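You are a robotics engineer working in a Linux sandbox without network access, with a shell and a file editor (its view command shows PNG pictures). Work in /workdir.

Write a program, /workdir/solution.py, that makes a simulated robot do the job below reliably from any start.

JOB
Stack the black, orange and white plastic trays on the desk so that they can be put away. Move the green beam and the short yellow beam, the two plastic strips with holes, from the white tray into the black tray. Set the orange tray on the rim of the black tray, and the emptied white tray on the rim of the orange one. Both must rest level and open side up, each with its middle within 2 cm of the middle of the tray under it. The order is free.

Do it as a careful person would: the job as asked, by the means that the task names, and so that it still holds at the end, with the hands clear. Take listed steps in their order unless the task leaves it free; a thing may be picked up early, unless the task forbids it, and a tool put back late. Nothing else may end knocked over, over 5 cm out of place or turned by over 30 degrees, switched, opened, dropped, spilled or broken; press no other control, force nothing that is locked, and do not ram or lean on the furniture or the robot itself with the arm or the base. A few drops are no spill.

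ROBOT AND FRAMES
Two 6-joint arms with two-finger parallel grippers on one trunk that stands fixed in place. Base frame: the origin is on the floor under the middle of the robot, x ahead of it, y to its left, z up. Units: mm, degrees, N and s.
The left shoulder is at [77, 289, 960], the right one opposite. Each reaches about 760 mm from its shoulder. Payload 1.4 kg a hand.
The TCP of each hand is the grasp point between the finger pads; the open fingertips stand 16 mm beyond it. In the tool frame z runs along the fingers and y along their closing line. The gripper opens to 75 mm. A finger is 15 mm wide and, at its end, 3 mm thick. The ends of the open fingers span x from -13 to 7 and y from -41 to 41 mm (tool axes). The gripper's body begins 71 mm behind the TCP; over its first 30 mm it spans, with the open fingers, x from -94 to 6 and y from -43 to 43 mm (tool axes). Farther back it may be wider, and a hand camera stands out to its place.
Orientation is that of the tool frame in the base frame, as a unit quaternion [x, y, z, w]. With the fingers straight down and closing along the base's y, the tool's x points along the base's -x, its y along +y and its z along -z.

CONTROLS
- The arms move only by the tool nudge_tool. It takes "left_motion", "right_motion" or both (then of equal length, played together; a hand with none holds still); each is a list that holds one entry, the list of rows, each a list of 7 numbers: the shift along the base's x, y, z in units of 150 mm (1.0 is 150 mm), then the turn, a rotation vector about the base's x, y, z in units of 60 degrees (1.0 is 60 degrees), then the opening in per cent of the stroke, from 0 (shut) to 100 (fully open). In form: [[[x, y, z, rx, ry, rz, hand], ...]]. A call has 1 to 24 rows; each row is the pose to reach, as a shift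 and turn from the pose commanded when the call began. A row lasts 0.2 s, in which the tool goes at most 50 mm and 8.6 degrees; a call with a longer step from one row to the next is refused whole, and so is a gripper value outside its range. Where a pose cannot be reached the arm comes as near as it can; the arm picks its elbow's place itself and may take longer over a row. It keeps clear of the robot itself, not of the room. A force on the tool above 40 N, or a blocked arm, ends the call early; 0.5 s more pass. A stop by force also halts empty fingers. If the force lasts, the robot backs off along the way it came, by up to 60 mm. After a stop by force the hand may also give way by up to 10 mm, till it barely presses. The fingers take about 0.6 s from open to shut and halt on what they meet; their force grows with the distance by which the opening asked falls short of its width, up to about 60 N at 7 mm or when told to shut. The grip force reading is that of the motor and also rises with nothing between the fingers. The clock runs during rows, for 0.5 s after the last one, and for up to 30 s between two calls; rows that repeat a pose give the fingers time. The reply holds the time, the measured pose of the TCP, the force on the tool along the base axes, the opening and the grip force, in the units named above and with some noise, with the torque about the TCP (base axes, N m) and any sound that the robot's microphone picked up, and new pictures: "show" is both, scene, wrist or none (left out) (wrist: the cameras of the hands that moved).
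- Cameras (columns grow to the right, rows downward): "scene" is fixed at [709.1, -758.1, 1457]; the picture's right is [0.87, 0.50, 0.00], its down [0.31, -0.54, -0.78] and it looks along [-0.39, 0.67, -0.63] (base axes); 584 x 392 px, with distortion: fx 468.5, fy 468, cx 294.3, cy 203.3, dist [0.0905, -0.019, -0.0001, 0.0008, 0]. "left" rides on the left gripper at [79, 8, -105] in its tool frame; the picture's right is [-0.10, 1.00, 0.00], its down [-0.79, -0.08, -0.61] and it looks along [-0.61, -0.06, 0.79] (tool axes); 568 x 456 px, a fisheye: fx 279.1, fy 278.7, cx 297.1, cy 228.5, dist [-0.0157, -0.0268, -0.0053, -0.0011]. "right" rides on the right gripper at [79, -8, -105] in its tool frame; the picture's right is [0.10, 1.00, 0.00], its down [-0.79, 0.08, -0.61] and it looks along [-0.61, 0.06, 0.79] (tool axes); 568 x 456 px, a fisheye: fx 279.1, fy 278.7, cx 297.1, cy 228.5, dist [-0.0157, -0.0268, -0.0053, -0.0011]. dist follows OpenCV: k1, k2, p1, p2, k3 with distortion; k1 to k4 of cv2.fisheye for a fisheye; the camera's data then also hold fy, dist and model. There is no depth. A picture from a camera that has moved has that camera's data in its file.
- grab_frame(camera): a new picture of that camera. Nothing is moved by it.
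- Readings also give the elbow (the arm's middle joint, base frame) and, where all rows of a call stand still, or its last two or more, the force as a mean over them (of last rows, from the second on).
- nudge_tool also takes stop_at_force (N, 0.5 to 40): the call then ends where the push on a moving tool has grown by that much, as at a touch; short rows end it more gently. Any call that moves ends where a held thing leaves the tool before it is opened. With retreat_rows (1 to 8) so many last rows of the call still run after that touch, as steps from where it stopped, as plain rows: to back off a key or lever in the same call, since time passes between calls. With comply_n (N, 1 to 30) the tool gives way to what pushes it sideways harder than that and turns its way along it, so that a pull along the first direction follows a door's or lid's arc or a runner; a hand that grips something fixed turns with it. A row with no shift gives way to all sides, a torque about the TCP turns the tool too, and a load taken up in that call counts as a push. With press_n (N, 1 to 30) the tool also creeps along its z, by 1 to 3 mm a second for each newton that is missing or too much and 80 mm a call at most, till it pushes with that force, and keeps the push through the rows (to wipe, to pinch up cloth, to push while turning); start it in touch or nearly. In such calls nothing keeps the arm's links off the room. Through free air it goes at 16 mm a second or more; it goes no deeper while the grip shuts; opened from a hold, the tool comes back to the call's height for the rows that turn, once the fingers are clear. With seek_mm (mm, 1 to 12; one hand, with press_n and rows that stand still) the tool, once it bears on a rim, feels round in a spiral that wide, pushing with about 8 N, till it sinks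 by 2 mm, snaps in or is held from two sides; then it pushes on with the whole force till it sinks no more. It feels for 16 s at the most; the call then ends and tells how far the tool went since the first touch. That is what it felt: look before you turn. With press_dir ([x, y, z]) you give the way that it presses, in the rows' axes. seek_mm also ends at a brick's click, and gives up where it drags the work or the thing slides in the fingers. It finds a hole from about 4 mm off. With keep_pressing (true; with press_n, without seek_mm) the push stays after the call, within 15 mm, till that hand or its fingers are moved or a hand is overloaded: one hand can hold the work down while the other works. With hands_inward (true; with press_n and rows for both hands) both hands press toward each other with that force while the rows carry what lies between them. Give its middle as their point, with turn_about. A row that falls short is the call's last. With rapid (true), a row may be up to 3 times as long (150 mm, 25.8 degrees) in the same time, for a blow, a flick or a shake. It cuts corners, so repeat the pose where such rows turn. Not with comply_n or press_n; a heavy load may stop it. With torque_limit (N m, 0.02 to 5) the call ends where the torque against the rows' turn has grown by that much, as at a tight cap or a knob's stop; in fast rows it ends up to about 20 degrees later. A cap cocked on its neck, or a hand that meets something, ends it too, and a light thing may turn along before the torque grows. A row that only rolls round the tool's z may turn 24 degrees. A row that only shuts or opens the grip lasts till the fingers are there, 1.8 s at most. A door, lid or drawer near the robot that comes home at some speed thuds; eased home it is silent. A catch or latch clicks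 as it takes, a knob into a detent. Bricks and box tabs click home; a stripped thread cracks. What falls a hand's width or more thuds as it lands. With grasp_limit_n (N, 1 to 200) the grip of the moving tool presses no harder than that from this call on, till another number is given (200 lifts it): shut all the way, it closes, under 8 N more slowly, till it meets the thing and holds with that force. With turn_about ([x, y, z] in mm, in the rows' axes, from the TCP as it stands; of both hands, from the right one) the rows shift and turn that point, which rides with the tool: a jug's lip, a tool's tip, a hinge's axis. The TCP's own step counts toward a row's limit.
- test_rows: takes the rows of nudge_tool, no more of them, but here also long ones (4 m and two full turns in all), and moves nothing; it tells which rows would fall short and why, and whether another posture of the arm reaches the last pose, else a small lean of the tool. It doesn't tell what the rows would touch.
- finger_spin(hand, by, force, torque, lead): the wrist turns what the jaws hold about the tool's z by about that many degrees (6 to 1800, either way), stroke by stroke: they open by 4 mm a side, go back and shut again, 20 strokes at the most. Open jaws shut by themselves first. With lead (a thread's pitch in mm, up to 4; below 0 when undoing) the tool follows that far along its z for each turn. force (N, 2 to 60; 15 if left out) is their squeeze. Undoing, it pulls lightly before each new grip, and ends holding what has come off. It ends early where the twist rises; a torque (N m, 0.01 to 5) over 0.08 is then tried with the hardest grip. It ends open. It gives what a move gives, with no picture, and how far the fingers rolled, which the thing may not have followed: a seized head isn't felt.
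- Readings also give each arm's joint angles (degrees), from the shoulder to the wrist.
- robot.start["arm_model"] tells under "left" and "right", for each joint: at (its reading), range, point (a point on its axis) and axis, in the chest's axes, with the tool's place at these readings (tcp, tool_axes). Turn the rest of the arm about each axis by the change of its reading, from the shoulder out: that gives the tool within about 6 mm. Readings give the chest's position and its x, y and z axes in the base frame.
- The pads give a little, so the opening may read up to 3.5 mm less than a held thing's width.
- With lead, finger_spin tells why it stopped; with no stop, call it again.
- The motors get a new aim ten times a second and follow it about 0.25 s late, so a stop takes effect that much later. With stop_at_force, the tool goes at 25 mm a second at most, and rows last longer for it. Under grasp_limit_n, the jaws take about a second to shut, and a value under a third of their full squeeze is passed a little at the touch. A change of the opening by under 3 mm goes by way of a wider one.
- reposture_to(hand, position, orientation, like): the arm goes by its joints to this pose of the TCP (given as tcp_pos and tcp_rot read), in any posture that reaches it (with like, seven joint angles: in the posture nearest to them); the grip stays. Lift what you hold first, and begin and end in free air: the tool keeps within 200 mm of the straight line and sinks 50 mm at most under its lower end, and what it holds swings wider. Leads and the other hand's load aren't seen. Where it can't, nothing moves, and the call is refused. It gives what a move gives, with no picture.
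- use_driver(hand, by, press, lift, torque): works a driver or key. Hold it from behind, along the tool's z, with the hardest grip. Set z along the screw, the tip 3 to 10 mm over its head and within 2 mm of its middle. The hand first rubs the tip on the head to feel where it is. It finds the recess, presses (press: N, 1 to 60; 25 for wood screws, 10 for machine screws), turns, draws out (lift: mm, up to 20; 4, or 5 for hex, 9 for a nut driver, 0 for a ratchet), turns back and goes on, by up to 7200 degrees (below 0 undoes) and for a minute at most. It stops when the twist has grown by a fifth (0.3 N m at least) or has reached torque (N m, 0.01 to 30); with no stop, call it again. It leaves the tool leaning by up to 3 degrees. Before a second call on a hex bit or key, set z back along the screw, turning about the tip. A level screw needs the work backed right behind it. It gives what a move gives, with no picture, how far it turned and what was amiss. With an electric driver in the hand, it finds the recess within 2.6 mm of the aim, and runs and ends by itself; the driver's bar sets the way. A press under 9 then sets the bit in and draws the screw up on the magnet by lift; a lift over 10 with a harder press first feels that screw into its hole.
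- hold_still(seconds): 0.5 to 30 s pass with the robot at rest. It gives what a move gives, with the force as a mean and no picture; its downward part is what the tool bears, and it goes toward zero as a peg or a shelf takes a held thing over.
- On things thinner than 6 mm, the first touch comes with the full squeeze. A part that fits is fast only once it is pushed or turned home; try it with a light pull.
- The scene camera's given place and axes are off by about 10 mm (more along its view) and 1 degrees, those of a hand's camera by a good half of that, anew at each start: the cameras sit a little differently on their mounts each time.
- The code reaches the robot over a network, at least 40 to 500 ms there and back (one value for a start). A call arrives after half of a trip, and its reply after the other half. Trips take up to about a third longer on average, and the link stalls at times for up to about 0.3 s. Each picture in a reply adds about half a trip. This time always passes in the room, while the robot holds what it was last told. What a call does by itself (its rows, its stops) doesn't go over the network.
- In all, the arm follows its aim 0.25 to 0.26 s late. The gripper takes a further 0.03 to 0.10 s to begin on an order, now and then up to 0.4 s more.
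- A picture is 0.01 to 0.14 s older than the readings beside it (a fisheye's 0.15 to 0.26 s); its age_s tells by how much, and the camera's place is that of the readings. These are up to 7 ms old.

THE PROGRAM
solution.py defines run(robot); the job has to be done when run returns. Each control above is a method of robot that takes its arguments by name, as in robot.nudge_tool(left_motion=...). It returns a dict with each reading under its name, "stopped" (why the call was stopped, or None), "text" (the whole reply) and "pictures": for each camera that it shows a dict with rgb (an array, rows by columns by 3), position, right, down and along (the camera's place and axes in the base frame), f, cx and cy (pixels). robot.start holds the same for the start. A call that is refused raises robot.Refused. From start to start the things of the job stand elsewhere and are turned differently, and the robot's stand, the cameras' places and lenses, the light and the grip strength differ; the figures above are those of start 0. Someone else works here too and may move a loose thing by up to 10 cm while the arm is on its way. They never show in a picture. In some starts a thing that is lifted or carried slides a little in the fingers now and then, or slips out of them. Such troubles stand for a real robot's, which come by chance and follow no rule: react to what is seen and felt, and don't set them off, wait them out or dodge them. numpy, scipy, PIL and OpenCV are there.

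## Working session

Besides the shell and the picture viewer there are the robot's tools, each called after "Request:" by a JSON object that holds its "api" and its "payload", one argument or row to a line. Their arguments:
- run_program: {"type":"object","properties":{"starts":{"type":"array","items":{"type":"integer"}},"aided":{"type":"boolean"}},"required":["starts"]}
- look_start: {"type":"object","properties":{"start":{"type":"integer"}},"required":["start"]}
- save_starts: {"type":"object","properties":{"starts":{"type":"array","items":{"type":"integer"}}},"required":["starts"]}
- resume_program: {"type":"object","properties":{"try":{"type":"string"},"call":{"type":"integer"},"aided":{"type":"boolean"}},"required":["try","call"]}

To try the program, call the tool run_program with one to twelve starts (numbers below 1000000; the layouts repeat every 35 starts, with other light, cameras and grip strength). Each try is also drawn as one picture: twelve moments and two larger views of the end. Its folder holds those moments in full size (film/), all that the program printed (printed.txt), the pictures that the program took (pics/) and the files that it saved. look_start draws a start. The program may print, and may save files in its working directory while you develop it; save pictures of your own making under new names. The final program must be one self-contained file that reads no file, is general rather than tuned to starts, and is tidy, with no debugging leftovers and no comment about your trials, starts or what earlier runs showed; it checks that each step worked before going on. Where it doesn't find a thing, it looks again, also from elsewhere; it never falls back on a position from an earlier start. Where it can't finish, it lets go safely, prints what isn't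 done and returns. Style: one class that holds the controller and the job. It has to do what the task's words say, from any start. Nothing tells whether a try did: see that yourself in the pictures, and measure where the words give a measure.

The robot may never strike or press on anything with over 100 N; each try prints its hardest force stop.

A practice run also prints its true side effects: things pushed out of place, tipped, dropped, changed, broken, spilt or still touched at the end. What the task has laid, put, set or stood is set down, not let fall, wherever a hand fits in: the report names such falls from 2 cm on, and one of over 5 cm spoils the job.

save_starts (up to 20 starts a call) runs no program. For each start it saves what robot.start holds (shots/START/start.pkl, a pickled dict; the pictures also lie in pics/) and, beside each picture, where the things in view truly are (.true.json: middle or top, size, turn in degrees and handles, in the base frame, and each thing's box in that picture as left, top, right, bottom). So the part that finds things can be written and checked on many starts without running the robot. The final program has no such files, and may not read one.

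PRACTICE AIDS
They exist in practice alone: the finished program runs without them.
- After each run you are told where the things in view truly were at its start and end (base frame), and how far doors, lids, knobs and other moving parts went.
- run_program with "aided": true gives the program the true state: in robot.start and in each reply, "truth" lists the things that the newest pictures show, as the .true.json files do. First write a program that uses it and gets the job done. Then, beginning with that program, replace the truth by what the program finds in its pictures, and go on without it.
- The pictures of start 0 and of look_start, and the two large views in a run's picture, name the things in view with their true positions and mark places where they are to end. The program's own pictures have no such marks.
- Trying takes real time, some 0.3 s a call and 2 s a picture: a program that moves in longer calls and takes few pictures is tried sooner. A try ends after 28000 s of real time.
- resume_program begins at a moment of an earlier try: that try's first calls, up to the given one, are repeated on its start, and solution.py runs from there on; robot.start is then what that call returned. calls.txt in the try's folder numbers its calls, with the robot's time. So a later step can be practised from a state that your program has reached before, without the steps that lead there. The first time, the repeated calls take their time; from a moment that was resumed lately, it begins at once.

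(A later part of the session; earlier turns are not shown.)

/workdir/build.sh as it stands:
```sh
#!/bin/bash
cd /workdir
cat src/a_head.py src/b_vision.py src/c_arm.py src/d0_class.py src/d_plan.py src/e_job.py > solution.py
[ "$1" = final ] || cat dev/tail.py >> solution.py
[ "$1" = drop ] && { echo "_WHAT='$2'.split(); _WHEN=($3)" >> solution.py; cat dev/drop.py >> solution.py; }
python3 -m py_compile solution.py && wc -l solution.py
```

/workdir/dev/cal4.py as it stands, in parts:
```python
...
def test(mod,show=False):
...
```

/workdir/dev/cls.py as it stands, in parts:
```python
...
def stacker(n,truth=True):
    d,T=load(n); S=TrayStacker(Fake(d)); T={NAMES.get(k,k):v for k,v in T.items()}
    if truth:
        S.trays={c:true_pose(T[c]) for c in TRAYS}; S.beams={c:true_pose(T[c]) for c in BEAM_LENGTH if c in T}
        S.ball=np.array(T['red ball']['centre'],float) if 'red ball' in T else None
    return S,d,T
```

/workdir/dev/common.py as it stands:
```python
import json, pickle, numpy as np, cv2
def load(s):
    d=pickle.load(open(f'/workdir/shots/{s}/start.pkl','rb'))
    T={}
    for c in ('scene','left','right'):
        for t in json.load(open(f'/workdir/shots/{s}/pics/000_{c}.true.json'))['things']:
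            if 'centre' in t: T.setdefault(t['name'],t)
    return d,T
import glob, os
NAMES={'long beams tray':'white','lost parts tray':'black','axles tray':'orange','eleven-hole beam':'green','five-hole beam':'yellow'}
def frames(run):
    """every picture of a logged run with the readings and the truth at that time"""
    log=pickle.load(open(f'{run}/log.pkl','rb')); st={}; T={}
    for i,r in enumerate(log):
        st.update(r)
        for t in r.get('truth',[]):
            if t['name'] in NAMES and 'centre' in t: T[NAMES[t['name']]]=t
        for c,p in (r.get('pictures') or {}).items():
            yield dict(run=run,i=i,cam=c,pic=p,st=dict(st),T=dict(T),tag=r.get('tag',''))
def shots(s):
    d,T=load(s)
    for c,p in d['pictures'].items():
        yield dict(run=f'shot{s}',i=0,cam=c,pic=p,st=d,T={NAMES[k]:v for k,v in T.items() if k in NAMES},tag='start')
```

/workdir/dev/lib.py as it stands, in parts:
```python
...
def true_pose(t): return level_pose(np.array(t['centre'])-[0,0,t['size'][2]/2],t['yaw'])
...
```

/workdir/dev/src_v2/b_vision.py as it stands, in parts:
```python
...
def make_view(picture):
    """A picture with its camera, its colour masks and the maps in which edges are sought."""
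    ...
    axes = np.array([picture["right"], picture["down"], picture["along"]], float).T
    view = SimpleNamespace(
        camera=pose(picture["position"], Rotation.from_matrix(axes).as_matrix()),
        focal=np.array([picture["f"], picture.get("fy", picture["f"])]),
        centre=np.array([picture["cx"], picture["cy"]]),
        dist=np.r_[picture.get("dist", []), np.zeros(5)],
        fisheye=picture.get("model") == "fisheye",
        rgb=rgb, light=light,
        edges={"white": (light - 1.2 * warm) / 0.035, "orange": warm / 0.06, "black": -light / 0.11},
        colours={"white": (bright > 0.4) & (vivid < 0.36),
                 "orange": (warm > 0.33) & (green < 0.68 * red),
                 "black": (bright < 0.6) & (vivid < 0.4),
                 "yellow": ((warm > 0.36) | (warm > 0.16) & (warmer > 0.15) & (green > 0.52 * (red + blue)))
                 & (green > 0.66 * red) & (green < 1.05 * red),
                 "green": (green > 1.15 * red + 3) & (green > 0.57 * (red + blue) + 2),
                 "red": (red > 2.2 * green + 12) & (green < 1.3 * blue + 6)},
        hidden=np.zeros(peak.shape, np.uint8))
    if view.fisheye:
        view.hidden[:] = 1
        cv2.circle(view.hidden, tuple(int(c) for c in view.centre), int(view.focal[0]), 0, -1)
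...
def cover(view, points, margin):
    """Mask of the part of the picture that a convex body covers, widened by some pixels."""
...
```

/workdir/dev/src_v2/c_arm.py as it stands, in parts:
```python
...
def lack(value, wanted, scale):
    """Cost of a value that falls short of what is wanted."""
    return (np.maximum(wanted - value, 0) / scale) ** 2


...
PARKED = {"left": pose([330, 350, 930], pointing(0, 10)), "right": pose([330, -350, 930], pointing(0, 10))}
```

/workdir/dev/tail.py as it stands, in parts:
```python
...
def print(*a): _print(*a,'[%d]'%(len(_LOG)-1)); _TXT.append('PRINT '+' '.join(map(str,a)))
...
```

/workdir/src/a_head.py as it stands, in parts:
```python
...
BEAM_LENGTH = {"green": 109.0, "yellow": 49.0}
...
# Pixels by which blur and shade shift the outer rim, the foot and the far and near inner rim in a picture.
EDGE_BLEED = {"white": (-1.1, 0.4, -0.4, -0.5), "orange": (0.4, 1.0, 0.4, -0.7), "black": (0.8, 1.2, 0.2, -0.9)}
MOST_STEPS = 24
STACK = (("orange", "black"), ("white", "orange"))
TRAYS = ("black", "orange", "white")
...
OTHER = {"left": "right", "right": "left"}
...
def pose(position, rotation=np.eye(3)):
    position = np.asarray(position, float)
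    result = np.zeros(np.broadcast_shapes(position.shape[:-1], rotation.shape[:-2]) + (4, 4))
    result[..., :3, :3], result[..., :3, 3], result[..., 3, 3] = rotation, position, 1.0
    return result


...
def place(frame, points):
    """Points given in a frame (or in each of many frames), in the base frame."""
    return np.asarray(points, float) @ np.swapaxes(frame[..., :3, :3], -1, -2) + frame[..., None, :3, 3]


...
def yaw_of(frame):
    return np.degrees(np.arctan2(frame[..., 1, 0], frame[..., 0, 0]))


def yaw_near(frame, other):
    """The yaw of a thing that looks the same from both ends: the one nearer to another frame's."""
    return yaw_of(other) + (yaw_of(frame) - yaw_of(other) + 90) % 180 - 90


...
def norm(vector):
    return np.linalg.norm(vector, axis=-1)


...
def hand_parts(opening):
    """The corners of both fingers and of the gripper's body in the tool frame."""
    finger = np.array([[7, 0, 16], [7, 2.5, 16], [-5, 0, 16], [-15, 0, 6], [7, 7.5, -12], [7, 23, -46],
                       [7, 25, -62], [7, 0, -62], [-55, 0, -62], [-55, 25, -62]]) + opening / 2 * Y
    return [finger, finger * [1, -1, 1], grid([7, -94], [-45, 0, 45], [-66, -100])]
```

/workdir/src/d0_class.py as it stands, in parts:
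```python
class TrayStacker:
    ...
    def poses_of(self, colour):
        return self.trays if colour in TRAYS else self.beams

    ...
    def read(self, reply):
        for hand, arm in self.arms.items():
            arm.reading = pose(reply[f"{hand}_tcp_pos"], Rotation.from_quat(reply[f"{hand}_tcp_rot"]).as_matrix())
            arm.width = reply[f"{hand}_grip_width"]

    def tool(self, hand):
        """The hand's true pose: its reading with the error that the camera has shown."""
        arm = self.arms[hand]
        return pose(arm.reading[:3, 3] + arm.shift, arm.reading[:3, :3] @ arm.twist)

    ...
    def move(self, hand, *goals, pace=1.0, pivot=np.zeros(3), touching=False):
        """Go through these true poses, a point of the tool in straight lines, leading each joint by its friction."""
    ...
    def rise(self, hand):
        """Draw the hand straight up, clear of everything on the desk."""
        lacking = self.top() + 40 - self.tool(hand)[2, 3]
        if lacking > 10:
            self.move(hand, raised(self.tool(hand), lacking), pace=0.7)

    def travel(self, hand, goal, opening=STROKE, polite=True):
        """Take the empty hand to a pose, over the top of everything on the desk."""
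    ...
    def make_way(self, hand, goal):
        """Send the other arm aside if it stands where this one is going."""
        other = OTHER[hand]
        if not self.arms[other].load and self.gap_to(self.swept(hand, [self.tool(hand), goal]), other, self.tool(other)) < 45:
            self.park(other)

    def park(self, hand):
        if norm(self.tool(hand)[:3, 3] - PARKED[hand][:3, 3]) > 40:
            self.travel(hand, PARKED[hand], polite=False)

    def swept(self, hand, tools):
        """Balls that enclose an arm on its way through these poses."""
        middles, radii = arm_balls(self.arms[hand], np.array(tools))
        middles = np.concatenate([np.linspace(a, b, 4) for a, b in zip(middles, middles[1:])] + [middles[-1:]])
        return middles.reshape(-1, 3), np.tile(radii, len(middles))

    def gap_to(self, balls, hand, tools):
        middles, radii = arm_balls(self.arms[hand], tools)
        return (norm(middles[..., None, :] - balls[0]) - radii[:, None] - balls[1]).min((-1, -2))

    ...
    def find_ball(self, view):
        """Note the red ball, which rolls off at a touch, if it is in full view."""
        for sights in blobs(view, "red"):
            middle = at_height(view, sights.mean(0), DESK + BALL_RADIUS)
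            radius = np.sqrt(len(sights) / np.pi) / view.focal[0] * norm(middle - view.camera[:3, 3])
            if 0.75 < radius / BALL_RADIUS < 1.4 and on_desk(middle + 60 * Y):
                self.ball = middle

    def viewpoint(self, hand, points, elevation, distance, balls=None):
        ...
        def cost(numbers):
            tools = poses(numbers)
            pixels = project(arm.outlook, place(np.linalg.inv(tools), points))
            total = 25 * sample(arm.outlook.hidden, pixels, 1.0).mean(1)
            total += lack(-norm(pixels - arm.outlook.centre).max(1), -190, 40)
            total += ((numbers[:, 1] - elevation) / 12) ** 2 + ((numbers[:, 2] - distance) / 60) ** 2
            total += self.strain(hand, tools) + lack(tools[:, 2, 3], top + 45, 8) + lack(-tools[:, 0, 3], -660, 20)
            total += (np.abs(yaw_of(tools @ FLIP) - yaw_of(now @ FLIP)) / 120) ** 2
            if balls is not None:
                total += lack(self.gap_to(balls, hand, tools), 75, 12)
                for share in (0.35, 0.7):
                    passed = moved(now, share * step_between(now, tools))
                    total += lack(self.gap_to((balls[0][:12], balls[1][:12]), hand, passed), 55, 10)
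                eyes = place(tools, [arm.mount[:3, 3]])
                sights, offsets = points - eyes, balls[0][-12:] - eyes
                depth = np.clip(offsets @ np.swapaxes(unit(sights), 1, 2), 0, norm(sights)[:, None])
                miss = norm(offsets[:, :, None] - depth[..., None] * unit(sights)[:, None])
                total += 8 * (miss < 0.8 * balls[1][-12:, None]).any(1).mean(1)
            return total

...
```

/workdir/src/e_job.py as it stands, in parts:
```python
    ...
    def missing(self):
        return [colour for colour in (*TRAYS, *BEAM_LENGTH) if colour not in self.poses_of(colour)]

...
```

```bash
cd /workdir/dev; cat tr.py; cat t8.py; cat sum.py; python3 t8.py 2>&1 | tail -30
```

```text
"""tr.py run from to: trace lines with the truth's changes"""
import sys,glob,pickle,re,numpy as np
from common import NAMES
run=sorted(glob.glob(f'/workdir/runs/{sys.argv[1]}'+('' if 'start' in sys.argv[1] else '*')))[-1]
a,b=(int(sys.argv[2]),int(sys.argv[3])) if len(sys.argv)>3 else (0,9999)
skip=sys.argv[4] if len(sys.argv)>4 else None
log=pickle.load(open(run+'/log.pkl','rb')); T={}; ch={}
for i,r in enumerate(log):
    for t in r.get('truth',[]):
        if t['name'] in NAMES and 'centre' in t:
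            n=NAMES[t['name']]; v=np.r_[t['centre'],t['yaw']]
            if n in T and np.abs(T[n]-v).max()>1.5: ch.setdefault(i,[]).append('%s->%s'%(n,np.round(v).astype(int).tolist())); T[n]=v
            T.setdefault(n,v)
n=0
for l in open(run+'/trace.txt'):
    m=re.match(r'\[(\d+)\]',l)
    if m: n=int(m.group(1))
    if a<=n<=b and not (skip and re.search(skip,l)):
        print(re.sub(r' +',' ',l.rstrip())[:130]+(' TRUE '+' '.join(ch[n]) if m and n in ch else ''))
from lib import *
ev=[]; free=np.full((12,12),999.)
for run in sorted(glob.glob('/workdir/runs/0*')):
    if not os.path.exists(run+'/log.pkl'): continue
    log=pickle.load(open(run+'/log.pkl','rb')); A={h:make_arm(log[0],h) for h in HANDS}; last=None
    for i,r in enumerate(log):
        if 'time_s' not in r or i==0 or 'left_tcp_rot' not in r: continue
        B={h:arm_balls(A[h],tool_of(r,h)) for h in HANDS}
        g=norm(B['left'][0][:,None]-B['right'][0])-B['left'][1][:,None]-B['right'][1]; g=np.minimum(g,g.T)
        if 'meet the other' in r['text']:
            if last is None or np.abs(g-last).max()>8:
                o=[(int(a),int(b),int(g[a,b])) for a,b in zip(*np.unravel_index(np.argsort(np.where(np.triu(np.ones_like(g))>0,g,999).ravel())[:4],g.shape))]; print(run[-11:],i,o)
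            last=g
        elif last is None: free=np.minimum(free,g)
print(free.astype(int))
"""sum.py NNN: outcome of each start of a run, from the logged truth"""
import sys,glob,pickle,re,numpy as np
from common import NAMES
for run in sorted(glob.glob(f'/workdir/runs/{sys.argv[1]}_*'),key=lambda r:int(r.split('start')[1])):
    txt=open(run+'/trace.txt').read()
    seats=re.findall(r'seat (\[.*?\])',txt); n=len(re.findall(r'  held',txt))
    print(run.split('/')[-1],'seats',*[re.sub(r' +',' ',s) for s in seats],'held looks',n,'plans',*[ '%.0f'%float(x) for x in re.findall(r'plan .* ([\d.]+)\n',txt) if float(x)<30],txt.strip().split('\n')[-1])
/007_start5 12 [(3, 7, 25), (3, 6, 33), (1, 6, 45), (1, 7, 46)]
009_start12 64 [(1, 6, 47), (3, 6, 52), (2, 6, 54), (1, 5, 66)]
012_start20 73 [(3, 6, 61), (1, 6, 69), (3, 7, 69), (2, 6, 75)]
[[ 91  81  76  65  44  78  65 100 112 127 158 200]
 [ 81  68  62  46  35  51  39  66  77  96 124 164]
 [ 76  62  70  46  45  58  35  61  67  88 109 146]
 [ 65  46  46  35  44  34  18  33  55  76 111 156]
 [ 44  35  45  44 102  64  49  90 137 144 158 172]
 [ 78  51  58  34  64  62  39  51  69  88 112 149]
 [ 65  39  35  18  49  39  25  31  51  73 105 139]
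 [100  66  61  33  90  51  31  67  84 100 130 161]
 [112  77  67  55 137  69  51  84 129 148 171 192]
 [127  96  88  76 144  88  73 100 148 193 209 224]
 [158 124 109 111 158 112 105 130 171 209 250 262]
 [200 164 146 156 172 149 139 161 192 224 262 298]]
```

```bash
cd /workdir/dev; ls ../runs | tail -20; grep -n "PRINT\|STOP\|viewpoint" ../runs/012_start20/trace.txt | head -40
```

```text
009_start8
009_start9
010_start11
010_start12
010_start14
010_start15
010_start22
010_start23
010_start3
010_start31
011_start12
011_start31
012_start16
012_start17
012_start18
012_start20
012_start21
012_start22
012_start23
012_start24
177:  viewpoint [ 531.9 -156.8  949.6] 1.44
219:PRINT the left arm did not get there: out of reach
221:PRINT the left arm did not get there: out of reach
223:PRINT the right arm did not get there: out of reach
225:PRINT the left arm did not get there: out of reach
227:PRINT the right arm did not get there: out of reach
231:PRINT the right arm did not get there: out of reach
233:PRINT the left arm did not get there: out of reach
235:PRINT the right arm did not get there: out of reach
237:PRINT the left arm did not get there: out of reach
239:PRINT the right arm did not get there: out of reach
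243:PRINT the right arm did not get there: out of reach
245:PRINT the left arm did not get there: out of reach
247:PRINT the right arm did not get there: out of reach
249:PRINT the left arm did not get there: out of reach
251:PRINT the right arm did not get there: out of reach
255:PRINT the right arm did not get there: out of reach
257:PRINT the left arm did not get there: out of reach
259:PRINT the right arm did not get there: out of reach
261:PRINT the left arm did not get there: out of reach
263:PRINT the right arm did not get there: out of reach
267:PRINT the right arm did not get there: out of reach
269:PRINT the left arm did not get there: out of reach
271:PRINT the right arm did not get there: out of reach
273:PRINT the left arm did not get there: out of reach
275:PRINT the right arm did not get there: out of reach
279:PRINT the right arm did not get there: out of reach
281:PRINT the left arm did not get there: out of reach
283:PRINT the right arm did not get there: out of reach
285:PRINT the left arm did not get there: out of reach
287:PRINT the right arm did not get there: out of reach
291:PRINT the right arm did not get there: out of reach
293:PRINT the left arm did not get there: out of reach
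295:PRINT the right arm did not get there: out of reach
297:PRINT the left arm did not get there: out of reach
299:PRINT the right arm did not get there: out of reach
303:PRINT the right arm did not get there: out of reach
305:PRINT the left arm did not get there: out of reach
307:PRINT the right arm did not get there: out of reach
309:PRINT the left arm did not get there: out of reach
```

```bash
cd /workdir/dev; python3 tr.py 012_start20 58 78 "fit|ball" ; python3 - <<'E'
import pickle
log=pickle.load(open('/workdir/runs/012_start20/log.pkl','rb'))
for i in (72,73,74,75): 
    print(i, log[i]['text'][:900].replace('\n',' | ')); print()
E
```

```text
[58] t=161.4 right rows=21 p=[533.3, -155.7, 957.4] F=[-5.5, -0.8, -1.2] w=74.7
 miss [-1.4 -1.1 -1.4 -0.1 0.3 -0. ] ang [79.3 34.1 0. ]
[59] look right
 register black True [459.7 -20. 740. 160.4] twist [-4.5 2.4 0.2] shift [-4.8 -6.1 -8.4]
[60] look left
 register orange True [492.6 200.9 740. 88.1] twist [ 0.4 -1.5 2.4] shift [1.6 1.1 1.1]
[61] t=165.8 left rows=6 p=[427.8, 202.1, 789.9] F=[-0.4, 0.7, 1.3] w=36.1
 miss [-0.6 -0. -0. 0.3 0.1 -0. ] ang [-91.9 0.7 0. ]
[62] look left
 register orange True [492.6 200.9 740. 88.1] twist [ 0.2 -1.5 2.4] shift [1.4 1.3 1.3]
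[63] t=168.8 left rows=5 p=[427.6, 201.6, 769.2] F=[2.8, -1.1, 0.3] w=36.1
 miss [-0.1 0.2 0.5 -0. 0.1 -0. ] ang [-91.9 0.7 0. ]
[64] t=170.1 left rows=2 p=[426.7, 201.8, 768.5] F=[-1.1, 0.9, 1.7] w=2.5 TRUE orange->[490, 202, 760, -90]
[65] t=172.1 left rows=7 p=[424.5, 202.2, 835.6] F=[0.3, 0.3, -2.7] w=2.5 TRUE orange->[487, 203, 824, -89]
 miss [ 2.2 -0.4 2.3 -0.4 -0.7 -0.2] ang [-91.7 0.7 -0.1]
[66] t=174.8 left rows=11 p=[395.2, 1.3, 834.8] F=[-3.4, 4.5, -1.2] w=2.5 TRUE orange->[455, -19, 822, -108]
 miss [ 3.5 -0. 2.9 0.3 -0.7 -0.3] ang [-110.6 0.7 0. ]
[67] look right
 held 0.61 22.78 [-12.2 3.2 22.8 -0.5 0.7 2.4]
[68] t=177.7 left rows=4 p=[408.7, -1.9, 820.6] F=[-4.4, 4.6, -0.1] w=2.5 TRUE orange->[466, -26, 809, -111]
 miss [-0.8 1.8 1. 0.5 -0.1 0.1] ang [-112.8 0.4 -0.1]
[69] look right
 held 0.61 8.01 [-1.6 -2.8 8. -0.3 0.1 -0.5]
[70] t=180.6 left rows=4 p=[409.2, -0.4, 811.3] F=[-1.6, 1.3, 3.3] w=2.5 TRUE orange->[466, -25, 800, -111]
 miss [ 0.8 0.6 -3.7 -0.1 0. 0.2] ang [-112.4 0.6 0. ]
[71] look right
 held 0.62 -0.60 [-0.8 -1.8 0. 0.1 0.1 -0.2]
[72] t=183.5 left rows=2 p=[408.7, -1.0, 812.1] F=[-0.9, -1.4, 0.3] w=26.6
[73] t=184.7 left rows=5 p=[410.0, -0.5, 842.2] F=[4.7, -5.5, -1.9] w=26.6
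PRINT the left arm did not get there: out of reach
[74] t=185.5 left rows=3 p=[409.7, -0.9, 842.1] F=[0.0, -1.2, -1.9] w=26.6
PRINT the left arm did not get there: out of reach
[75] t=186.2 right rows=21 p=[533.4, -155.7, 956.8] F=[-1.5, -0.3, -0.2] w=74.7
PRINT the right arm did not get there: out of reach
[76] t=187.0 left rows=3 p=[409.8, -1.0, 842.2] F=[1.7, -1.2, -1.7] w=26.6
PRINT the left arm did not get there: out of reach
[77] t=187.8 right rows=21 p=[533.4, -155.7, 956.8] F=[-0.8, -1.0, 0.6] w=74.7
PRINT the right arm did not get there: out of reach
 plan left white orange [93.8 0. 31. ] [-90. 41. -0.] 15.89
 plan right white orange [ 0. 63.8 31. ] [ 0. -0. 0.] 0.39
[78] t=191.3 right rows=12 p=[533.4, -155.7, 956.7] F=[-1.1, 0.4, -0.4] w=74.7
PRINT the right arm did not get there: out of reach
72 time_s: 183.5 | left_tcp_pos: [408.7, -1.0, 812.1] | left_tcp_rot: [0.821, 0.571, 0.006, -0.004] | left_contact_force: [-0.9, -1.4, 0.3] | left_mean force: [-0.19, -0.02, 0.15] | left_ft_torque: [-0.02, 0.04, 0.0] | left_grip_width: 26.6 | left_gripper_force: 0.1 | left_joint angles: [46.0, 54.4, 0.0, 63.5, 62.4, 90.9, -64.3] | left_elbow: [225.6, 128.2, 1113.4] | right_tcp_pos: [533.3, -155.4, 956.8] | right_tcp_rot: [-0.596, 0.742, 0.153, 0.266] | right_contact_force: [-1.9, -0.2, 0.1] | right_mean force: [-2.04, -0.36, -0.25] | right_ft_torque: [-0.04, 0.01, -0.04] | right_grip_width: 74.7 | right_gripper_force: 0.0 | right_joint angles: [11.3, 35.9, 0.0, 65.1, 57.7, 60.5, -60.5] | right_elbow: [230.3, -268.1, 1173.0] | left joints allow a turn about the tool's z of: [50.0, -20.0] | chest position: [0.0, 0.0, 960.1] | chest axes: [[1.0, 0.0, 0.0], [0.0, 1.0, 0.0], [0.0, 0.0, 1.0]]

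73 time_s: 184.7 | left_tcp_pos: [410.0, -0.5, 842.2] | left_tcp_rot: [0.82, 0.573, 0.009, -0.002] | left_contact_force: [4.7, -5.5, -1.9] | left_ft_torque: [-0.02, 0.0, 0.08] | left_grip_width: 26.6 | left_gripper_force: 0.1 | left_joint angles: [45.9, 52.6, 0.0, 59.9, 67.6, 91.1, -64.1] | left_elbow: [220.6, 134.9, 1120.1] | left hand out of reach, approached as far as the arm can: row 3 (row 3: the arm would meet the other arm; short by 11.0 mm and 0.0 degrees) | right_tcp_pos: [533.3, -155.4, 956.8] | right_tcp_rot: [-0.596, 0.742, 0.153, 0.266] | right_contact_force: [-1.6, 0.1, -0.5] | right_ft_torque: [-0.01, 0.01, -0.05] | right_grip_width: 74.7 | right_gripper_force: 0.0 | right_joint angles: [11.3, 35.9, 0.0, 65.1, 57.7, 60.5, -60.5] | right_elbow: [230.3, -268.1, 1173.0] | left joints allow a turn about the tool's z of: [50.0, 0.0] | chest position: [0.0, 0.0, 960.1] | chest axes: [[1.0, 0.0, 0.0], [0.0, 1.0, 0.0], [0.

74 time_s: 185.5 | left_tcp_pos: [409.7, -0.9, 842.1] | left_tcp_rot: [0.82, 0.573, 0.009, -0.002] | left_contact_force: [0.0, -1.2, -1.9] | left_ft_torque: [-0.05, -0.01, 0.01] | left_grip_width: 26.6 | left_gripper_force: 0.1 | left_joint angles: [46.0, 52.7, 0.0, 59.9, 67.6, 91.1, -64.1] | left_elbow: [220.6, 134.9, 1120.1] | left hand out of reach, approached as far as the arm can: row 1 (row 1: the arm would meet the other arm; short by 20.0 mm and 1.0 degrees) | right_tcp_pos: [533.3, -155.4, 956.8] | right_tcp_rot: [-0.596, 0.742, 0.153, 0.266] | right_contact_force: [-2.1, -1.0, -0.1] | right_ft_torque: [-0.03, -0.02, -0.04] | right_grip_width: 74.7 | right_gripper_force: 0.0 | right_joint angles: [11.3, 35.9, 0.0, 65.1, 57.7, 60.5, -60.5] | right_elbow: [230.3, -268.1, 1173.0] | left joints allow a turn about the tool's z of: [50.0, 0.0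] | chest position: [0.0, 0.0, 960.1] | chest axes: [[1.0, 0.0, 0.0], [0.0, 1.0, 0.0],

75 time_s: 186.2 | left_tcp_pos: [409.8, -1.0, 842.2] | left_tcp_rot: [0.82, 0.573, 0.009, -0.002] | left_contact_force: [2.2, -0.6, -2.2] | left_ft_torque: [-0.04, -0.04, 0.03] | left_grip_width: 26.6 | left_gripper_force: 0.1 | left_joint angles: [46.0, 52.7, 0.0, 59.9, 67.6, 91.1, -64.1] | left_elbow: [220.6, 134.9, 1120.1] | right_tcp_pos: [533.4, -155.7, 956.8] | right_tcp_rot: [-0.596, 0.742, 0.153, 0.266] | right_contact_force: [-1.5, -0.3, -0.2] | right_ft_torque: [-0.03, -0.01, -0.03] | right_grip_width: 74.7 | right_gripper_force: 0.1 | right_joint angles: [11.3, 35.9, 0.0, 65.1, 57.8, 60.5, -60.5] | right_elbow: [230.3, -268.1, 1173.0] | right hand out of reach, approached as far as the arm can: row 1 (row 1: the arm would meet the other arm; short by 12.0 mm and 3.0 degrees) | right joints allow a turn about the tool's z of: [180.0, 0.0] | chest position: [0.0, 0.0, 960.1] | chest axes: [[1.0, 0.0, 0.0], [0.0, 1.0, 0.
```

```bash
cd /workdir/dev; ls; cat cal4.py; cat lib.py; cat cls.py
```

```text
base.py
cal1.py
cal2.py
cal3.py
cal4.py
cls.py
common.py
drop.py
e1.py
e2.py
kin.py
lib.py
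m0.png
m1.png
m2.png
mont.py
show.py
slide.py
src_v1
src_v2
sum.py
t1.py
t10.py
t10a.txt
t11.py
t2.py
t3.py
t4.py
t5.py
t6.py
t7.py
t8.py
t9.py
tail.py
tips.py
tips2.py
tips3.py
tr.py
zoom.py
"""held tray against the one under it: fitted minus true, along the view and sideways"""
from lib import *
import lib,re
def cases(pat):
    for run in sorted(glob.glob('/workdir/runs/'+pat+'*')):
        if not os.path.exists(run+'/log.pkl'): continue
        log=pickle.load(open(run+'/log.pkl','rb')); T={}; st={}; seen={}
        for i,r in enumerate(log):
            st.update(r)
            for t in r.get('truth',[]):
                if t['name'] in NAMES and 'centre' in t: T[NAMES[t['name']]]=t
            F=r.get('fits',[])
            if len(F)<2 or 'scene' in r['pictures']: continue
            h=list(r['pictures'])[0]
            if not 1<st[OTHER[h]+'_grip_width']<6 or (F[0][0],F[-1][0]) not in STACK or F[0][3]<0.45 or F[-1][3]<0.4: continue
            seen[F[0][0]]=seen.get(F[0][0],0)+1
            if seen[F[0][0]]==2: yield run[-7:],i,r['pictures'][h],F[0],[f for f in F if f[0]==F[-1][0]][0],dict(T)
C=list(cases(sys.argv[1] if len(sys.argv)>1 else '0[01][089]'))
def test(mod,show=False):
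    R={'orange':[],'white':[]}
    for run,i,p,a,b,T in C:
        v=make_view(p); mod(v); v.camera=a[2]; out=[]
        for f,d in ((a,(12,7,3,4)),(b,(3,1.5,0.7,2))):
            v.hidden=np.unpackbits(f[4]).reshape(v.hidden.shape); g=f[1]
            out.append(fit_tray_near(v,f[0],g,doubt(g,*d),300))
        e=out[0].pose[:3,3]-out[1].pose[:3,3]-(np.array(T[a[0]]['centre'])-T[b[0]]['centre'])
        d=unit(a[1][:3,3]-v.camera[:3,3]); flat=e-d*e[2]/d[2]
        R[a[0]].append((e@d,norm(e[:2]),norm(flat[:2]),out[0].score,out[1].score))
    for c,r in R.items():
        r=np.array(r); print(c,'along',np.round(r[:,0]).astype(int).tolist(),'mean %.1f sd %.1f'%(r[:,0].mean(),r[:,0].std()),'xy max %.1f'%r[:,1].max(),'with true z %.1f'%r[:,2].max(),'scores',np.round(100*r[:,3:].min(0)),np.round(100*r[:,3:].mean(0)))
if __name__=='__main__':
    print([c[0] for c in C if c[3][0]=='orange'])
    test(lambda v:None)
    def lin(s):
        def f(v):
            r,g,b=np.moveaxis(v.rgb,-1,0); v.edges['orange']=(r-b)/(cv2.GaussianBlur(r+b,(0,0),s)+25)/0.06
        return f
    for s in (3,8): print('lin',s); test(lin(s))
import sys; sys.path.insert(0,'/workdir/dev')
from common import *; from mont import mont
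import time
for _f in ('a_head','b_vision','c_arm'): exec(compile(open(f'/workdir/src/{_f}.py').read(),_f,'exec'))
np.set_printoptions(precision=1,suppress=True,linewidth=200)
def tool_of(st,h): return pose(st[h+'_tcp_pos'],Rotation.from_quat(st[h+'_tcp_rot']).as_matrix())
def true_pose(t): return level_pose(np.array(t['centre'])-[0,0,t['size'][2]/2],t['yaw'])
def draw(im,view,T,col=(0,255,0),k=1):
    r=tray_outline(60)[0]
    eye=(np.linalg.inv(T)@view.camera)[:3,3]; n=tray_outline(60)[1]
    P=np.vstack([r+40*Z,r[((eye-r)*n).sum(1)>0]])
    for u in project(view,place(T,P)): cv2.circle(im,tuple(np.int32(((u+.5)*k-.5)*8)),6,col,-1,cv2.LINE_AA,3)
def bgr(view,hid=True):
    im=np.clip(view.rgb[:,:,::-1],0,255).astype(np.uint8).copy()
    if hid: im[view.hidden>0,0]=120
    return im
def views(run):
    F=list(frames(run)); mount={}
    for c in ('left','right'):
        L=[(make_view(f['pic']),tool_of(f['st'],c),f['st'][c+'_grip_width']) for f in F if f['cam']==c and f['st'][c+'_grip_width']>30][:2]
        mount[c]=mount_error(L)
    for f in F:
        c=f['cam']; v=make_view(f['pic']); f['view']=v
        if c!='scene':
            T=f['tool']=tool_of(f['st'],c); v.camera[:3,3]+=T[:3,:3]@mount[c]
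            for P in hand_parts(f['st'][c+'_grip_width']): v.hidden|=cover(v,place(T,P),3)
        yield f
from lib import *
def note(*a): pass
exec(compile(''.join(open(f'/workdir/src/{f}.py').read() for f in ('d0_class','d_plan','e_job')),'cls','exec'))
class Fake:
    def __init__(s,d): s.start=d
def stacker(n,truth=True):
    d,T=load(n); S=TrayStacker(Fake(d)); T={NAMES.get(k,k):v for k,v in T.items()}
    if truth:
        S.trays={c:true_pose(T[c]) for c in TRAYS}; S.beams={c:true_pose(T[c]) for c in BEAM_LENGTH if c in T}
        S.ball=np.array(T['red ball']['centre'],float) if 'red ball' in T else None
    return S,d,T
```

```bash
cd /workdir/dev; cat cal3.py; python3 cal4.py '01[012]'
```

```text
"""relative error of stacked trays, as measured in hand pictures"""
from lib import *
import lib
def one(f,log):
    r=log[f['i']]; v=make_view(f['pic']); col,P,cam,sc,hid=max(r['fits'],key=lambda x:x[3])
    T={k:true_pose(t) for k,t in f['T'].items() if k in TRAYS}
    if len(T)<3: return
    up='white' if T['white'][2,3]>815 else 'orange'; un=dict(STACK)[up]
    if abs(T[up][2,3]-T[un][2,3]-40)>1.2 or col not in (up,un) or not any(x[0]==up for x in r['fits']): return
    v.camera=cam; hid0=np.minimum.reduce([np.unpackbits(x[4])[:v.hidden.size].reshape(v.hidden.shape) for x in r['fits']])
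    g=[x[1] for x in r['fits'] if x[0]==up][0]
    if norm(g[:3,3]-cam[:3,3])>450: return
    v.hidden=hid0; a=fit_tray_near(v,up,g,doubt(g,6,6,3,2),500)
    if not a or a.score<0.5: return
    Tu=T[up] if abs((yaw_of(g)-yaw_of(T[up])+180)%360-180)<90 else T[up]@level_pose([0,0,0],180.)
    v.camera=Tu@np.linalg.inv(a.pose)@cam; v.hidden=hid0|cover(v,place(Tu,tray_shell()),3)
    b=fit_tray_near(v,un,T[un],doubt(T[un],8,1,0.5,3),800); c=fit_tray_near(v,un,T[un],doubt(T[un],8,8,2,3),800)
    if not b or not c or b.in_view<0.25: return
    d=Tu[:3,3]-v.camera[:3,3]; al=unit(d*[1,1,0]); R=np.array([al,np.cross(Z,al),Z])
    return np.r_[R@(b.pose[:3,3]-T[un][:3,3]),R@(c.pose[:3,3]-T[un][:3,3]),np.degrees(np.arcsin(-unit(d)[2])),b.score*100,b.in_view*100],up
for new in (0,1):
    if not new: keep=(ROUNDING,dict(EDGE_BLEED)); lib.ROUNDING=0.; lib.EDGE_BLEED.update({k:(0,0,0,0) for k in TRAYS})
    else: lib.ROUNDING=keep[0]; lib.EDGE_BLEED.update(keep[1])
    E={'orange':[],'white':[]}
    for run in sorted(glob.glob('/workdir/runs/'+(sys.argv[1] if len(sys.argv)>1 else '00[678]')+'*')):
        log=pickle.load(open(run+'/log.pkl','rb'))
        for f in frames(run):
            if f['cam']!='scene' and log[f['i']].get('fits'):
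                e=one(f,log)
                if e: E[e[1]].append(e[0])
    for k,e in E.items(): e=np.array(e); print(new,k,len(e),'mean',e.mean(0),'sd',e.std(0),'max',norm(e[:,:2]).max())
['start11', 'start14', 'start15', 'start12', 'start31', 'start16', 'start17', 'start18', 'start20', 'start21', 'start22', 'start23', 'start24']
orange along [-9, -5, 4, 1, 4, 8, 1, -13, 1, 3, 2, 1, 1] mean -0.1 sd 5.4 xy max 12.9 with true z 6.8 scores [53. 48.] [62. 53.]
white along [4, -1, -1, 2, -1, -3, -2, -7, 3, -4, 0, 0, 3] mean -0.4 sd 3.0 xy max 5.1 with true z 3.6 scores [58. 48.] [66. 50.]
lin 3
orange along [-4, -4, 0, -3, -2, 5, -1, -9, -4, -2, 0, -2, 0] mean -2.0 sd 3.1 xy max 9.0 with true z 4.4 scores [54. 48.] [63. 53.]
white along [3, -1, -1, 1, 1, -2, -2, -5, 2, -3, 0, 1, 2] mean -0.3 sd 2.3 xy max 3.6 with true z 2.9 scores [58. 50.] [66. 52.]
lin 8
orange along [-3, -4, -1, -3, -2, 4, -2, -9, -4, -3, 0, -3, 0] mean -2.3 sd 2.9 xy max 8.6 with true z 3.0 scores [55. 48.] [63. 53.]
white along [3, -1, -1, 1, 0, -2, -2, -5, 2, -3, 0, 1, 2] mean -0.4 sd 2.2 xy max 3.8 with true z 2.8 scores [58. 50.] [66. 53.]
```

```bash
cd /workdir/dev; cat > t12.py <<'E'
"""scene detection on the saved starts"""
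from cls import *
import cls
bad=[];E={c:[] for c in (*TRAYS,*BEAM_LENGTH)};ball=0
for n in range(35):
    S,d,T=stacker(n,False); v=make_view(d['pictures']['scene']); v.hand=None
    for h,arm in S.arms.items():
        for part in hand_parts(arm.width): v.hidden=v.hidden|cover(v,place(S.tool(h),part),6)
    S.find_ball(v); ball+=S.ball is not None
    for c in S.missing(): (S.search_tray if c in TRAYS else S.find_beam)(v,c)
    if S.missing(): bad.append((n,S.missing()))
    for c in E:
        if c in S.poses_of(c) and c in T:
            P=S.poses_of(c)[c]; t=true_pose(T[c]); E[c].append((norm(P[:2,3]-t[:2,3]),abs(yaw_near(P,t)-yaw_of(t)),n))
print(bad,ball)
for c,e in E.items(): e=np.array(e); print(c,len(e),e[:,:2].mean(0),e[:,:2].max(0),e[e[:,0].argmax(),2])
E
cat > cal5.py <<'E'
from cal4 import *
def f(v):
    r,g,b=np.moveaxis(v.rgb,-1,0); v.edges['orange']=(r-b)/(cv2.GaussianBlur(r+b,(0,0),8)+25)/0.06
for bl in ((0.4,1.0,0.4,-0.7),(0.4,1.6,0.4,-0.7),(0.8,1.2,0.4,-0.7),(0.,1.0,0.4,-0.7),(0.4,0.4,0.4,-0.7)):
    lib.EDGE_BLEED['orange']=bl; print(bl); test(f)
E
(time python3 t12.py) 2>&1 | head -8 & python3 cal5.py '0[01][01289]' | sed 's/along \[.*\] mean/mean/' > /tmp/c5.txt; wait; cat /tmp/c5.txt
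```

```text
[] 17
black 35 [16.4  0.5] [35.9  2.2] 4.0
orange 35 [17.5  0.5] [37.   2.7] 15.0
white 35 [17.7  0.5] [54.7  2.1] 4.0
green 35 [17.   0.6] [52.  2.] 4.0
yellow 35 [16.8  2.7] [50.5  6.3] 4.0

real	2m44.201s
(0.4, 1.0, 0.4, -0.7)
orange mean -2.5 sd 3.2 xy max 9.0 with true z 4.9 scores [55. 48.] [64. 54.]
white mean -1.3 sd 3.1 xy max 9.5 with true z 3.9 scores [53. 50.] [65. 53.]
(0.4, 1.6, 0.4, -0.7)
orange mean -4.2 sd 3.2 xy max 10.4 with true z 5.1 scores [54. 48.] [64. 54.]
white mean -0.8 sd 3.1 xy max 8.7 with true z 4.6 scores [53. 48.] [65. 52.]
(0.8, 1.2, 0.4, -0.7)
orange mean -3.8 sd 3.3 xy max 10.0 with true z 4.8 scores [54. 48.] [64. 54.]
white mean -1.2 sd 3.1 xy max 9.3 with true z 4.3 scores [53. 47.] [65. 52.]
(0.0, 1.0, 0.4, -0.7)
orange mean -1.9 sd 3.2 xy max 8.5 with true z 5.1 scores [55. 48.] [64. 54.]
white mean -1.4 sd 3.1 xy max 9.5 with true z 3.6 scores [53. 50.] [65. 53.]
(0.4, 0.4, 0.4, -0.7)
orange mean -0.8 sd 3.3 xy max 7.5 with true z 5.0 scores [55. 48.] [64. 54.]
white mean -1.9 sd 3.2 xy max 10.7 with true z 3.3 scores [53. 48.] [65. 53.]
```

```bash
cd /workdir; cp -r src dev/src_v3; python3 - <<'E'
import re
def sub(f,a,b):
    s=open(f).read(); assert s.count(a)==1,(f,a,s.count(a)); open(f,'w').write(s.replace(a,b))
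sub('src/a_head.py','"orange": (0.4, 1.0, 0.4, -0.7)','"orange": (0.3, 0.6, 0.4, -0.7)')
sub('src/a_head.py','MOST_STEPS = 24','ARM_GAP = 100.0                               # kept between the arms\nMOST_STEPS = 24')
sub('src/b_vision.py','''        edges={"white": (light - 1.2 * warm) / 0.035, "orange": warm / 0.06, "black": -light / 0.11},
''','''        edges={"white": (light - 1.2 * warm) / 0.035,
               "orange": (red - blue) / (cv2.GaussianBlur(red + blue, (0, 0), 8) + 25) / 0.06,
               "black": -light / 0.11},
''')
sub('src/d0_class.py','''        other = OTHER[hand]
        if not self.arms[other].load and self.gap_to(self.swept(hand, [self.tool(hand), goal]), other, self.tool(other)) < 45:
            self.park(other)

    def park(self, hand):
        if norm(self.tool(hand)[:3, 3] - PARKED[hand][:3, 3]) > 40:
            self.travel(hand, PARKED[hand], polite=False)
''','''        if not self.arms[OTHER[hand]].load and self.room_on_way(hand, goal) < 0.8 * ARM_GAP:
            self.park(OTHER[hand])

    def park(self, hand):
        """Take the hand aside; near the other arm, it first backs straight off to its own side."""
        if norm(self.tool(hand)[:3, 3] - PARKED[hand][:3, 3]) > 40:
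            self.rise(hand)
            if self.room_on_way(hand, PARKED[hand]) < ARM_GAP:
                self.move(hand, pose(90 * np.sign(PARKED[hand][1, 3]) * Y) @ self.tool(hand))
            self.travel(hand, PARKED[hand], polite=False)

    def room_on_way(self, hand, goal):
        """How near an arm comes to the other on its way to a pose."""
        return self.gap_to(self.swept(hand, [self.tool(hand), goal]), OTHER[hand], self.tool(OTHER[hand]))
''')
sub('src/d0_class.py','lack(self.gap_to(balls, hand, tools), 75, 12)','lack(self.gap_to(balls, hand, tools), ARM_GAP, 12)')
sub('src/d0_class.py','hand, passed), 55, 10)','hand, passed), 0.75 * ARM_GAP, 10)')
E
./build.sh; grep -h viewpoint runs/01[012]*/trace.txt | awk '{print $NF}' | sort -n | tr '\n' ' '
```

```text
1341 solution.py
0.02 0.35 0.68 0.70 0.73 0.81 0.81 0.85 0.85 0.90 0.92 1.08 1.15 1.27 1.35 1.44 1.52 1.58 1.85 2.13 3.16 3.16 3.29 3.54 3.62 3.84 4.27 5.24 
```

Request:
{"api": "run_program", "payload": {
  "starts": [20,26],
  "aided": true
}}

```text
start 20: the program ran to its end; ended at 215 s after 99 calls; force stops 0; side effects: none; picture: runs/013_start20/film.png
truly, at the start (base frame, mm): eleven-hole beam middle [500.0, -230.0, 749.0], turned -90.0 degrees; lost parts tray top [467.0, -23.0, 743.0], turned 160.0 degrees; five-hole beam middle [455.0, -230.0, 749.0], turned -90.0 degrees; axles tray middle [493.0, 201.0, 760.0], turned -90.0 degrees; lost parts tray middle [467.0, -23.0, 760.0], turned 160.0 degrees; long beams tray middle [480.0, -230.0, 760.0], turned -90.0 degrees; main keyboard first control key middle [387.0, -519.0, 757.0], slid to -0.0 (shut 0.0, open 4.0); main keyboard first system key middle [393.0, -542.0, 757.0], slid to -0.0 (shut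 0.0, open 4.0); main keyboard first alt key middle [400.0, -565.0, 757.0], slid to -0.0 (shut 0.0, open 4.0); main keyboard first shift key middle [408.0, -523.0, 757.0], slid to -0.0 (shut 0.0, open 4.0); main keyboard letter z key middle [416.0, -553.0, 757.0], slid to -0.0 (shut 0.0, open 4.0); main keyboard caps lock key middle [425.0, -513.0, 757.0], slid to -0.0 (shut 0.0, open 4.0); main keyboard letter x key middle [421.0, -571.0, 757.0], slid to -0.0 (shut 0.0, open 4.0); main keyboard letter a key middle [432.0, -539.0, 757.0], slid to -0.0 (shut 0.0, open 4.0); main keyboard letter s key middle [437.0, -557.0, 757.0], slid to -0.0 (shut 0.0, open 4.0); main keyboard letter c key middle [427.0, -589.0, 757.0], slid to -0.0 (shut 0.0, open 4.0)
truly, at the end (base frame, mm): axles tray middle [465.0, -23.0, 800.0], turned -113.0 degrees; lost parts tray middle [467.0, -25.0, 760.0], turned 160.0 degrees; long beams tray middle [467.0, -23.0, 840.0], turned -38.0 degrees; main keyboard first control key middle [387.0, -519.0, 757.0], slid to -0.0 (shut 0.0, open 4.0); main keyboard caps lock key middle [425.0, -513.0, 757.0], slid to -0.0 (shut 0.0, open 4.0); main keyboard first shift key middle [408.0, -523.0, 757.0], slid to -0.0 (shut 0.0, open 4.0); main keyboard tab key middle [442.0, -506.0, 757.0], slid to -0.0 (shut 0.0, open 4.0); main keyboard grave key middle [459.0, -496.0, 757.0], slid to -0.0 (shut 0.0, open 4.0); red ball middle [520.0, -418.0, 766.0], turned -90.0 degrees; main keyboard first system key middle [393.0, -542.0, 757.0], slid to -0.0 (shut 0.0, open 4.0); main keyboard escape key middle [485.0, -489.0, 757.0], slid to -0.0 (shut 0.0, open 4.0); main keyboard digit one key middle [464.0, -514.0, 757.0], slid to -0.0 (shut 0.0, open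 4.0); main keyboard letter a key middle [432.0, -539.0, 757.0], slid to -0.0 (shut 0.0, open 4.0); main keyboard letter q key middle [449.0, -529.0, 757.0], slid to -0.0 (shut 0.0, open 4.0); main keyboard letter z key middle [416.0, -553.0, 757.0], slid to -0.0 (shut 0.0, open 4.0); main keyboard first alt key middle [400.0, -565.0, 757.0], slid to -0.0 (shut 0.0, open 4.0)
truly, parts that move: main keyboard first control key slides from 0 (shut) to 4 (open) mm: -0 at the start, -0 to -0 on the way, -0 at the end; main keyboard first system key slides from 0 (shut) to 4 (open) mm: -0 at the start, -0 to -0 on the way, -0 at the end; main keyboard first alt key slides from 0 (shut) to 4 (open) mm: -0 at the start, -0 to -0 on the way, -0 at the end; main keyboard first shift key slides from 0 (shut) to 4 (open) mm: -0 at the start, -0 to -0 on the way, -0 at the end; main keyboard letter z key slides from 0 (shut) to 4 (open) mm: -0 at the start, -0 to -0 on the way, -0 at the end; main keyboard caps lock key slides from 0 (shut) to 4 (open) mm: -0 at the start, -0 to -0 on the way, -0 at the end; main keyboard letter x key slides from 0 (shut) to 4 (open) mm: -0 at the start, -0 to -0 on the way, -0 at the end; main keyboard letter a key slides from 0 (shut) to 4 (open) mm: -0 at the start, -0 to -0 on the way, -0 at the end
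done [99]

start 26: the program ran to its end; ended at 203 s after 85 calls; force stops 0; side effects: none; picture: runs/013_start26/film.png
truly, at the start (base frame, mm): eleven-hole beam middle [550.0, -180.0, 749.0], turned -90.0 degrees; lost parts tray top [587.0, 75.0, 743.0], turned 49.0 degrees; five-hole beam middle [505.0, -180.0, 749.0], turned -90.0 degrees; axles tray middle [593.0, 298.0, 760.0], turned -90.0 degrees; lost parts tray middle [587.0, 75.0, 760.0], turned 49.0 degrees; long beams tray middle [530.0, -180.0, 760.0], turned -90.0 degrees; main keyboard first control key middle [437.0, -469.0, 757.0], slid to -0.0 (shut 0.0, open 4.0); main keyboard first system key middle [443.0, -492.0, 757.0], slid to -0.0 (shut 0.0, open 4.0); main keyboard first shift key middle [458.0, -473.0, 757.0], slid to -0.0 (shut 0.0, open 4.0); main keyboard first alt key middle [450.0, -515.0, 757.0], slid to -0.0 (shut 0.0, open 4.0); main keyboard letter z key middle [466.0, -503.0, 757.0], slid to -0.0 (shut 0.0, open 4.0); main keyboard caps lock key middle [475.0, -463.0, 757.0], slid to -0.0 (shut 0.0, open 4.0); main keyboard letter x key middle [471.0, -521.0, 757.0], slid to -0.0 (shut 0.0, open 4.0); main keyboard letter a key middle [482.0, -489.0, 757.0], slid to -0.0 (shut 0.0, open 4.0); main keyboard tab key middle [492.0, -456.0, 757.0], slid to -0.0 (shut 0.0, open 4.0); main keyboard letter s key middle [487.0, -507.0, 757.0], slid to -0.0 (shut 0.0, open 4.0)
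truly, at the end (base frame, mm): eleven-hole beam middle [564.0, 58.0, 749.0], turned -166.0 degrees; lost parts tray top [588.0, 76.0, 743.0], turned 49.0 degrees; five-hole beam middle [579.0, 24.0, 749.0], turned -140.0 degrees; axles tray middle [590.0, 75.0, 800.0], turned -50.0 degrees; lost parts tray middle [588.0, 76.0, 760.0], turned 49.0 degrees; long beams tray middle [592.0, 75.0, 840.0], turned -128.0 degrees; main keyboard first control key middle [437.0, -469.0, 757.0], slid to -0.0 (shut 0.0, open 4.0); main keyboard first shift key middle [458.0, -473.0, 757.0], slid to -0.0 (shut 0.0, open 4.0); main keyboard first system key middle [443.0, -492.0, 757.0], slid to -0.0 (shut 0.0, open 4.0); main keyboard caps lock key middle [475.0, -463.0, 757.0], slid to -0.0 (shut 0.0, open 4.0); main keyboard first alt key middle [450.0, -515.0, 757.0], slid to -0.0 (shut 0.0, open 4.0); main keyboard letter z key middle [466.0, -503.0, 757.0], slid to -0.0 (shut 0.0, open 4.0); main keyboard letter a key middle [482.0, -489.0, 757.0], slid to -0.0 (shut 0.0, open 4.0); main keyboard letter q key middle [499.0, -479.0, 757.0], slid to -0.0 (shut 0.0, open 4.0); main keyboard letter x key middle [471.0, -521.0, 757.0], slid to -0.0 (shut 0.0, open 4.0); main keyboard letter s key middle [487.0, -507.0, 757.0], slid to -0.0 (shut 0.0, open 4.0)
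truly, parts that move: main keyboard first control key slides from 0 (shut) to 4 (open) mm: -0 at the start, -0 to -0 on the way, -0 at the end; main keyboard first system key slides from 0 (shut) to 4 (open) mm: -0 at the start, -0 to -0 on the way, -0 at the end; main keyboard first shift key slides from 0 (shut) to 4 (open) mm: -0 at the start, -0 to -0 on the way, -0 at the end; main keyboard first alt key slides from 0 (shut) to 4 (open) mm: -0 at the start, -0 to -0 on the way, -0 at the end; main keyboard letter z key slides from 0 (shut) to 4 (open) mm: -0 at the start, -0 to -0 on the way, -0 at the end; main keyboard caps lock key slides from 0 (shut) to 4 (open) mm: -0 at the start, -0 to -0 on the way, -0 at the end; main keyboard letter x key slides from 0 (shut) to 4 (open) mm: -0 at the start, -0 to -0 on the way, -0 at the end; main keyboard letter a key slides from 0 (shut) to 4 (open) mm: -0 at the start, -0 to -0 on the way, -0 at the end
done [85]
```

```bash
cd /workdir; (cd dev; python3 sum.py 013; grep -h viewpoint ../runs/013*/trace.txt); ./build.sh drop "green yellow" "0.1,0.9"
```

```text
013_start20 seats [-0.1 -0.1 40. ] [ 1.4 1.2 40. ] held looks 7 plans 11 0 0 21 1 1 0 9 0 11 0 0 cpu 71
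013_start26 seats [ 1.4 -0.2 40. ] [ 2. 0.2 40. ] held looks 6 plans 4 4 22 4 3 1 2 8 4 4 cpu 67
  viewpoint [ 539.8 -176.2  942.3] 1.94
  viewpoint [509.4 144.7 978.5] 1.47
  viewpoint [ 593.7 -141.   925.9] 5.05
  viewpoint [567.  271.8 981. ] 3.12
1357 solution.py
```

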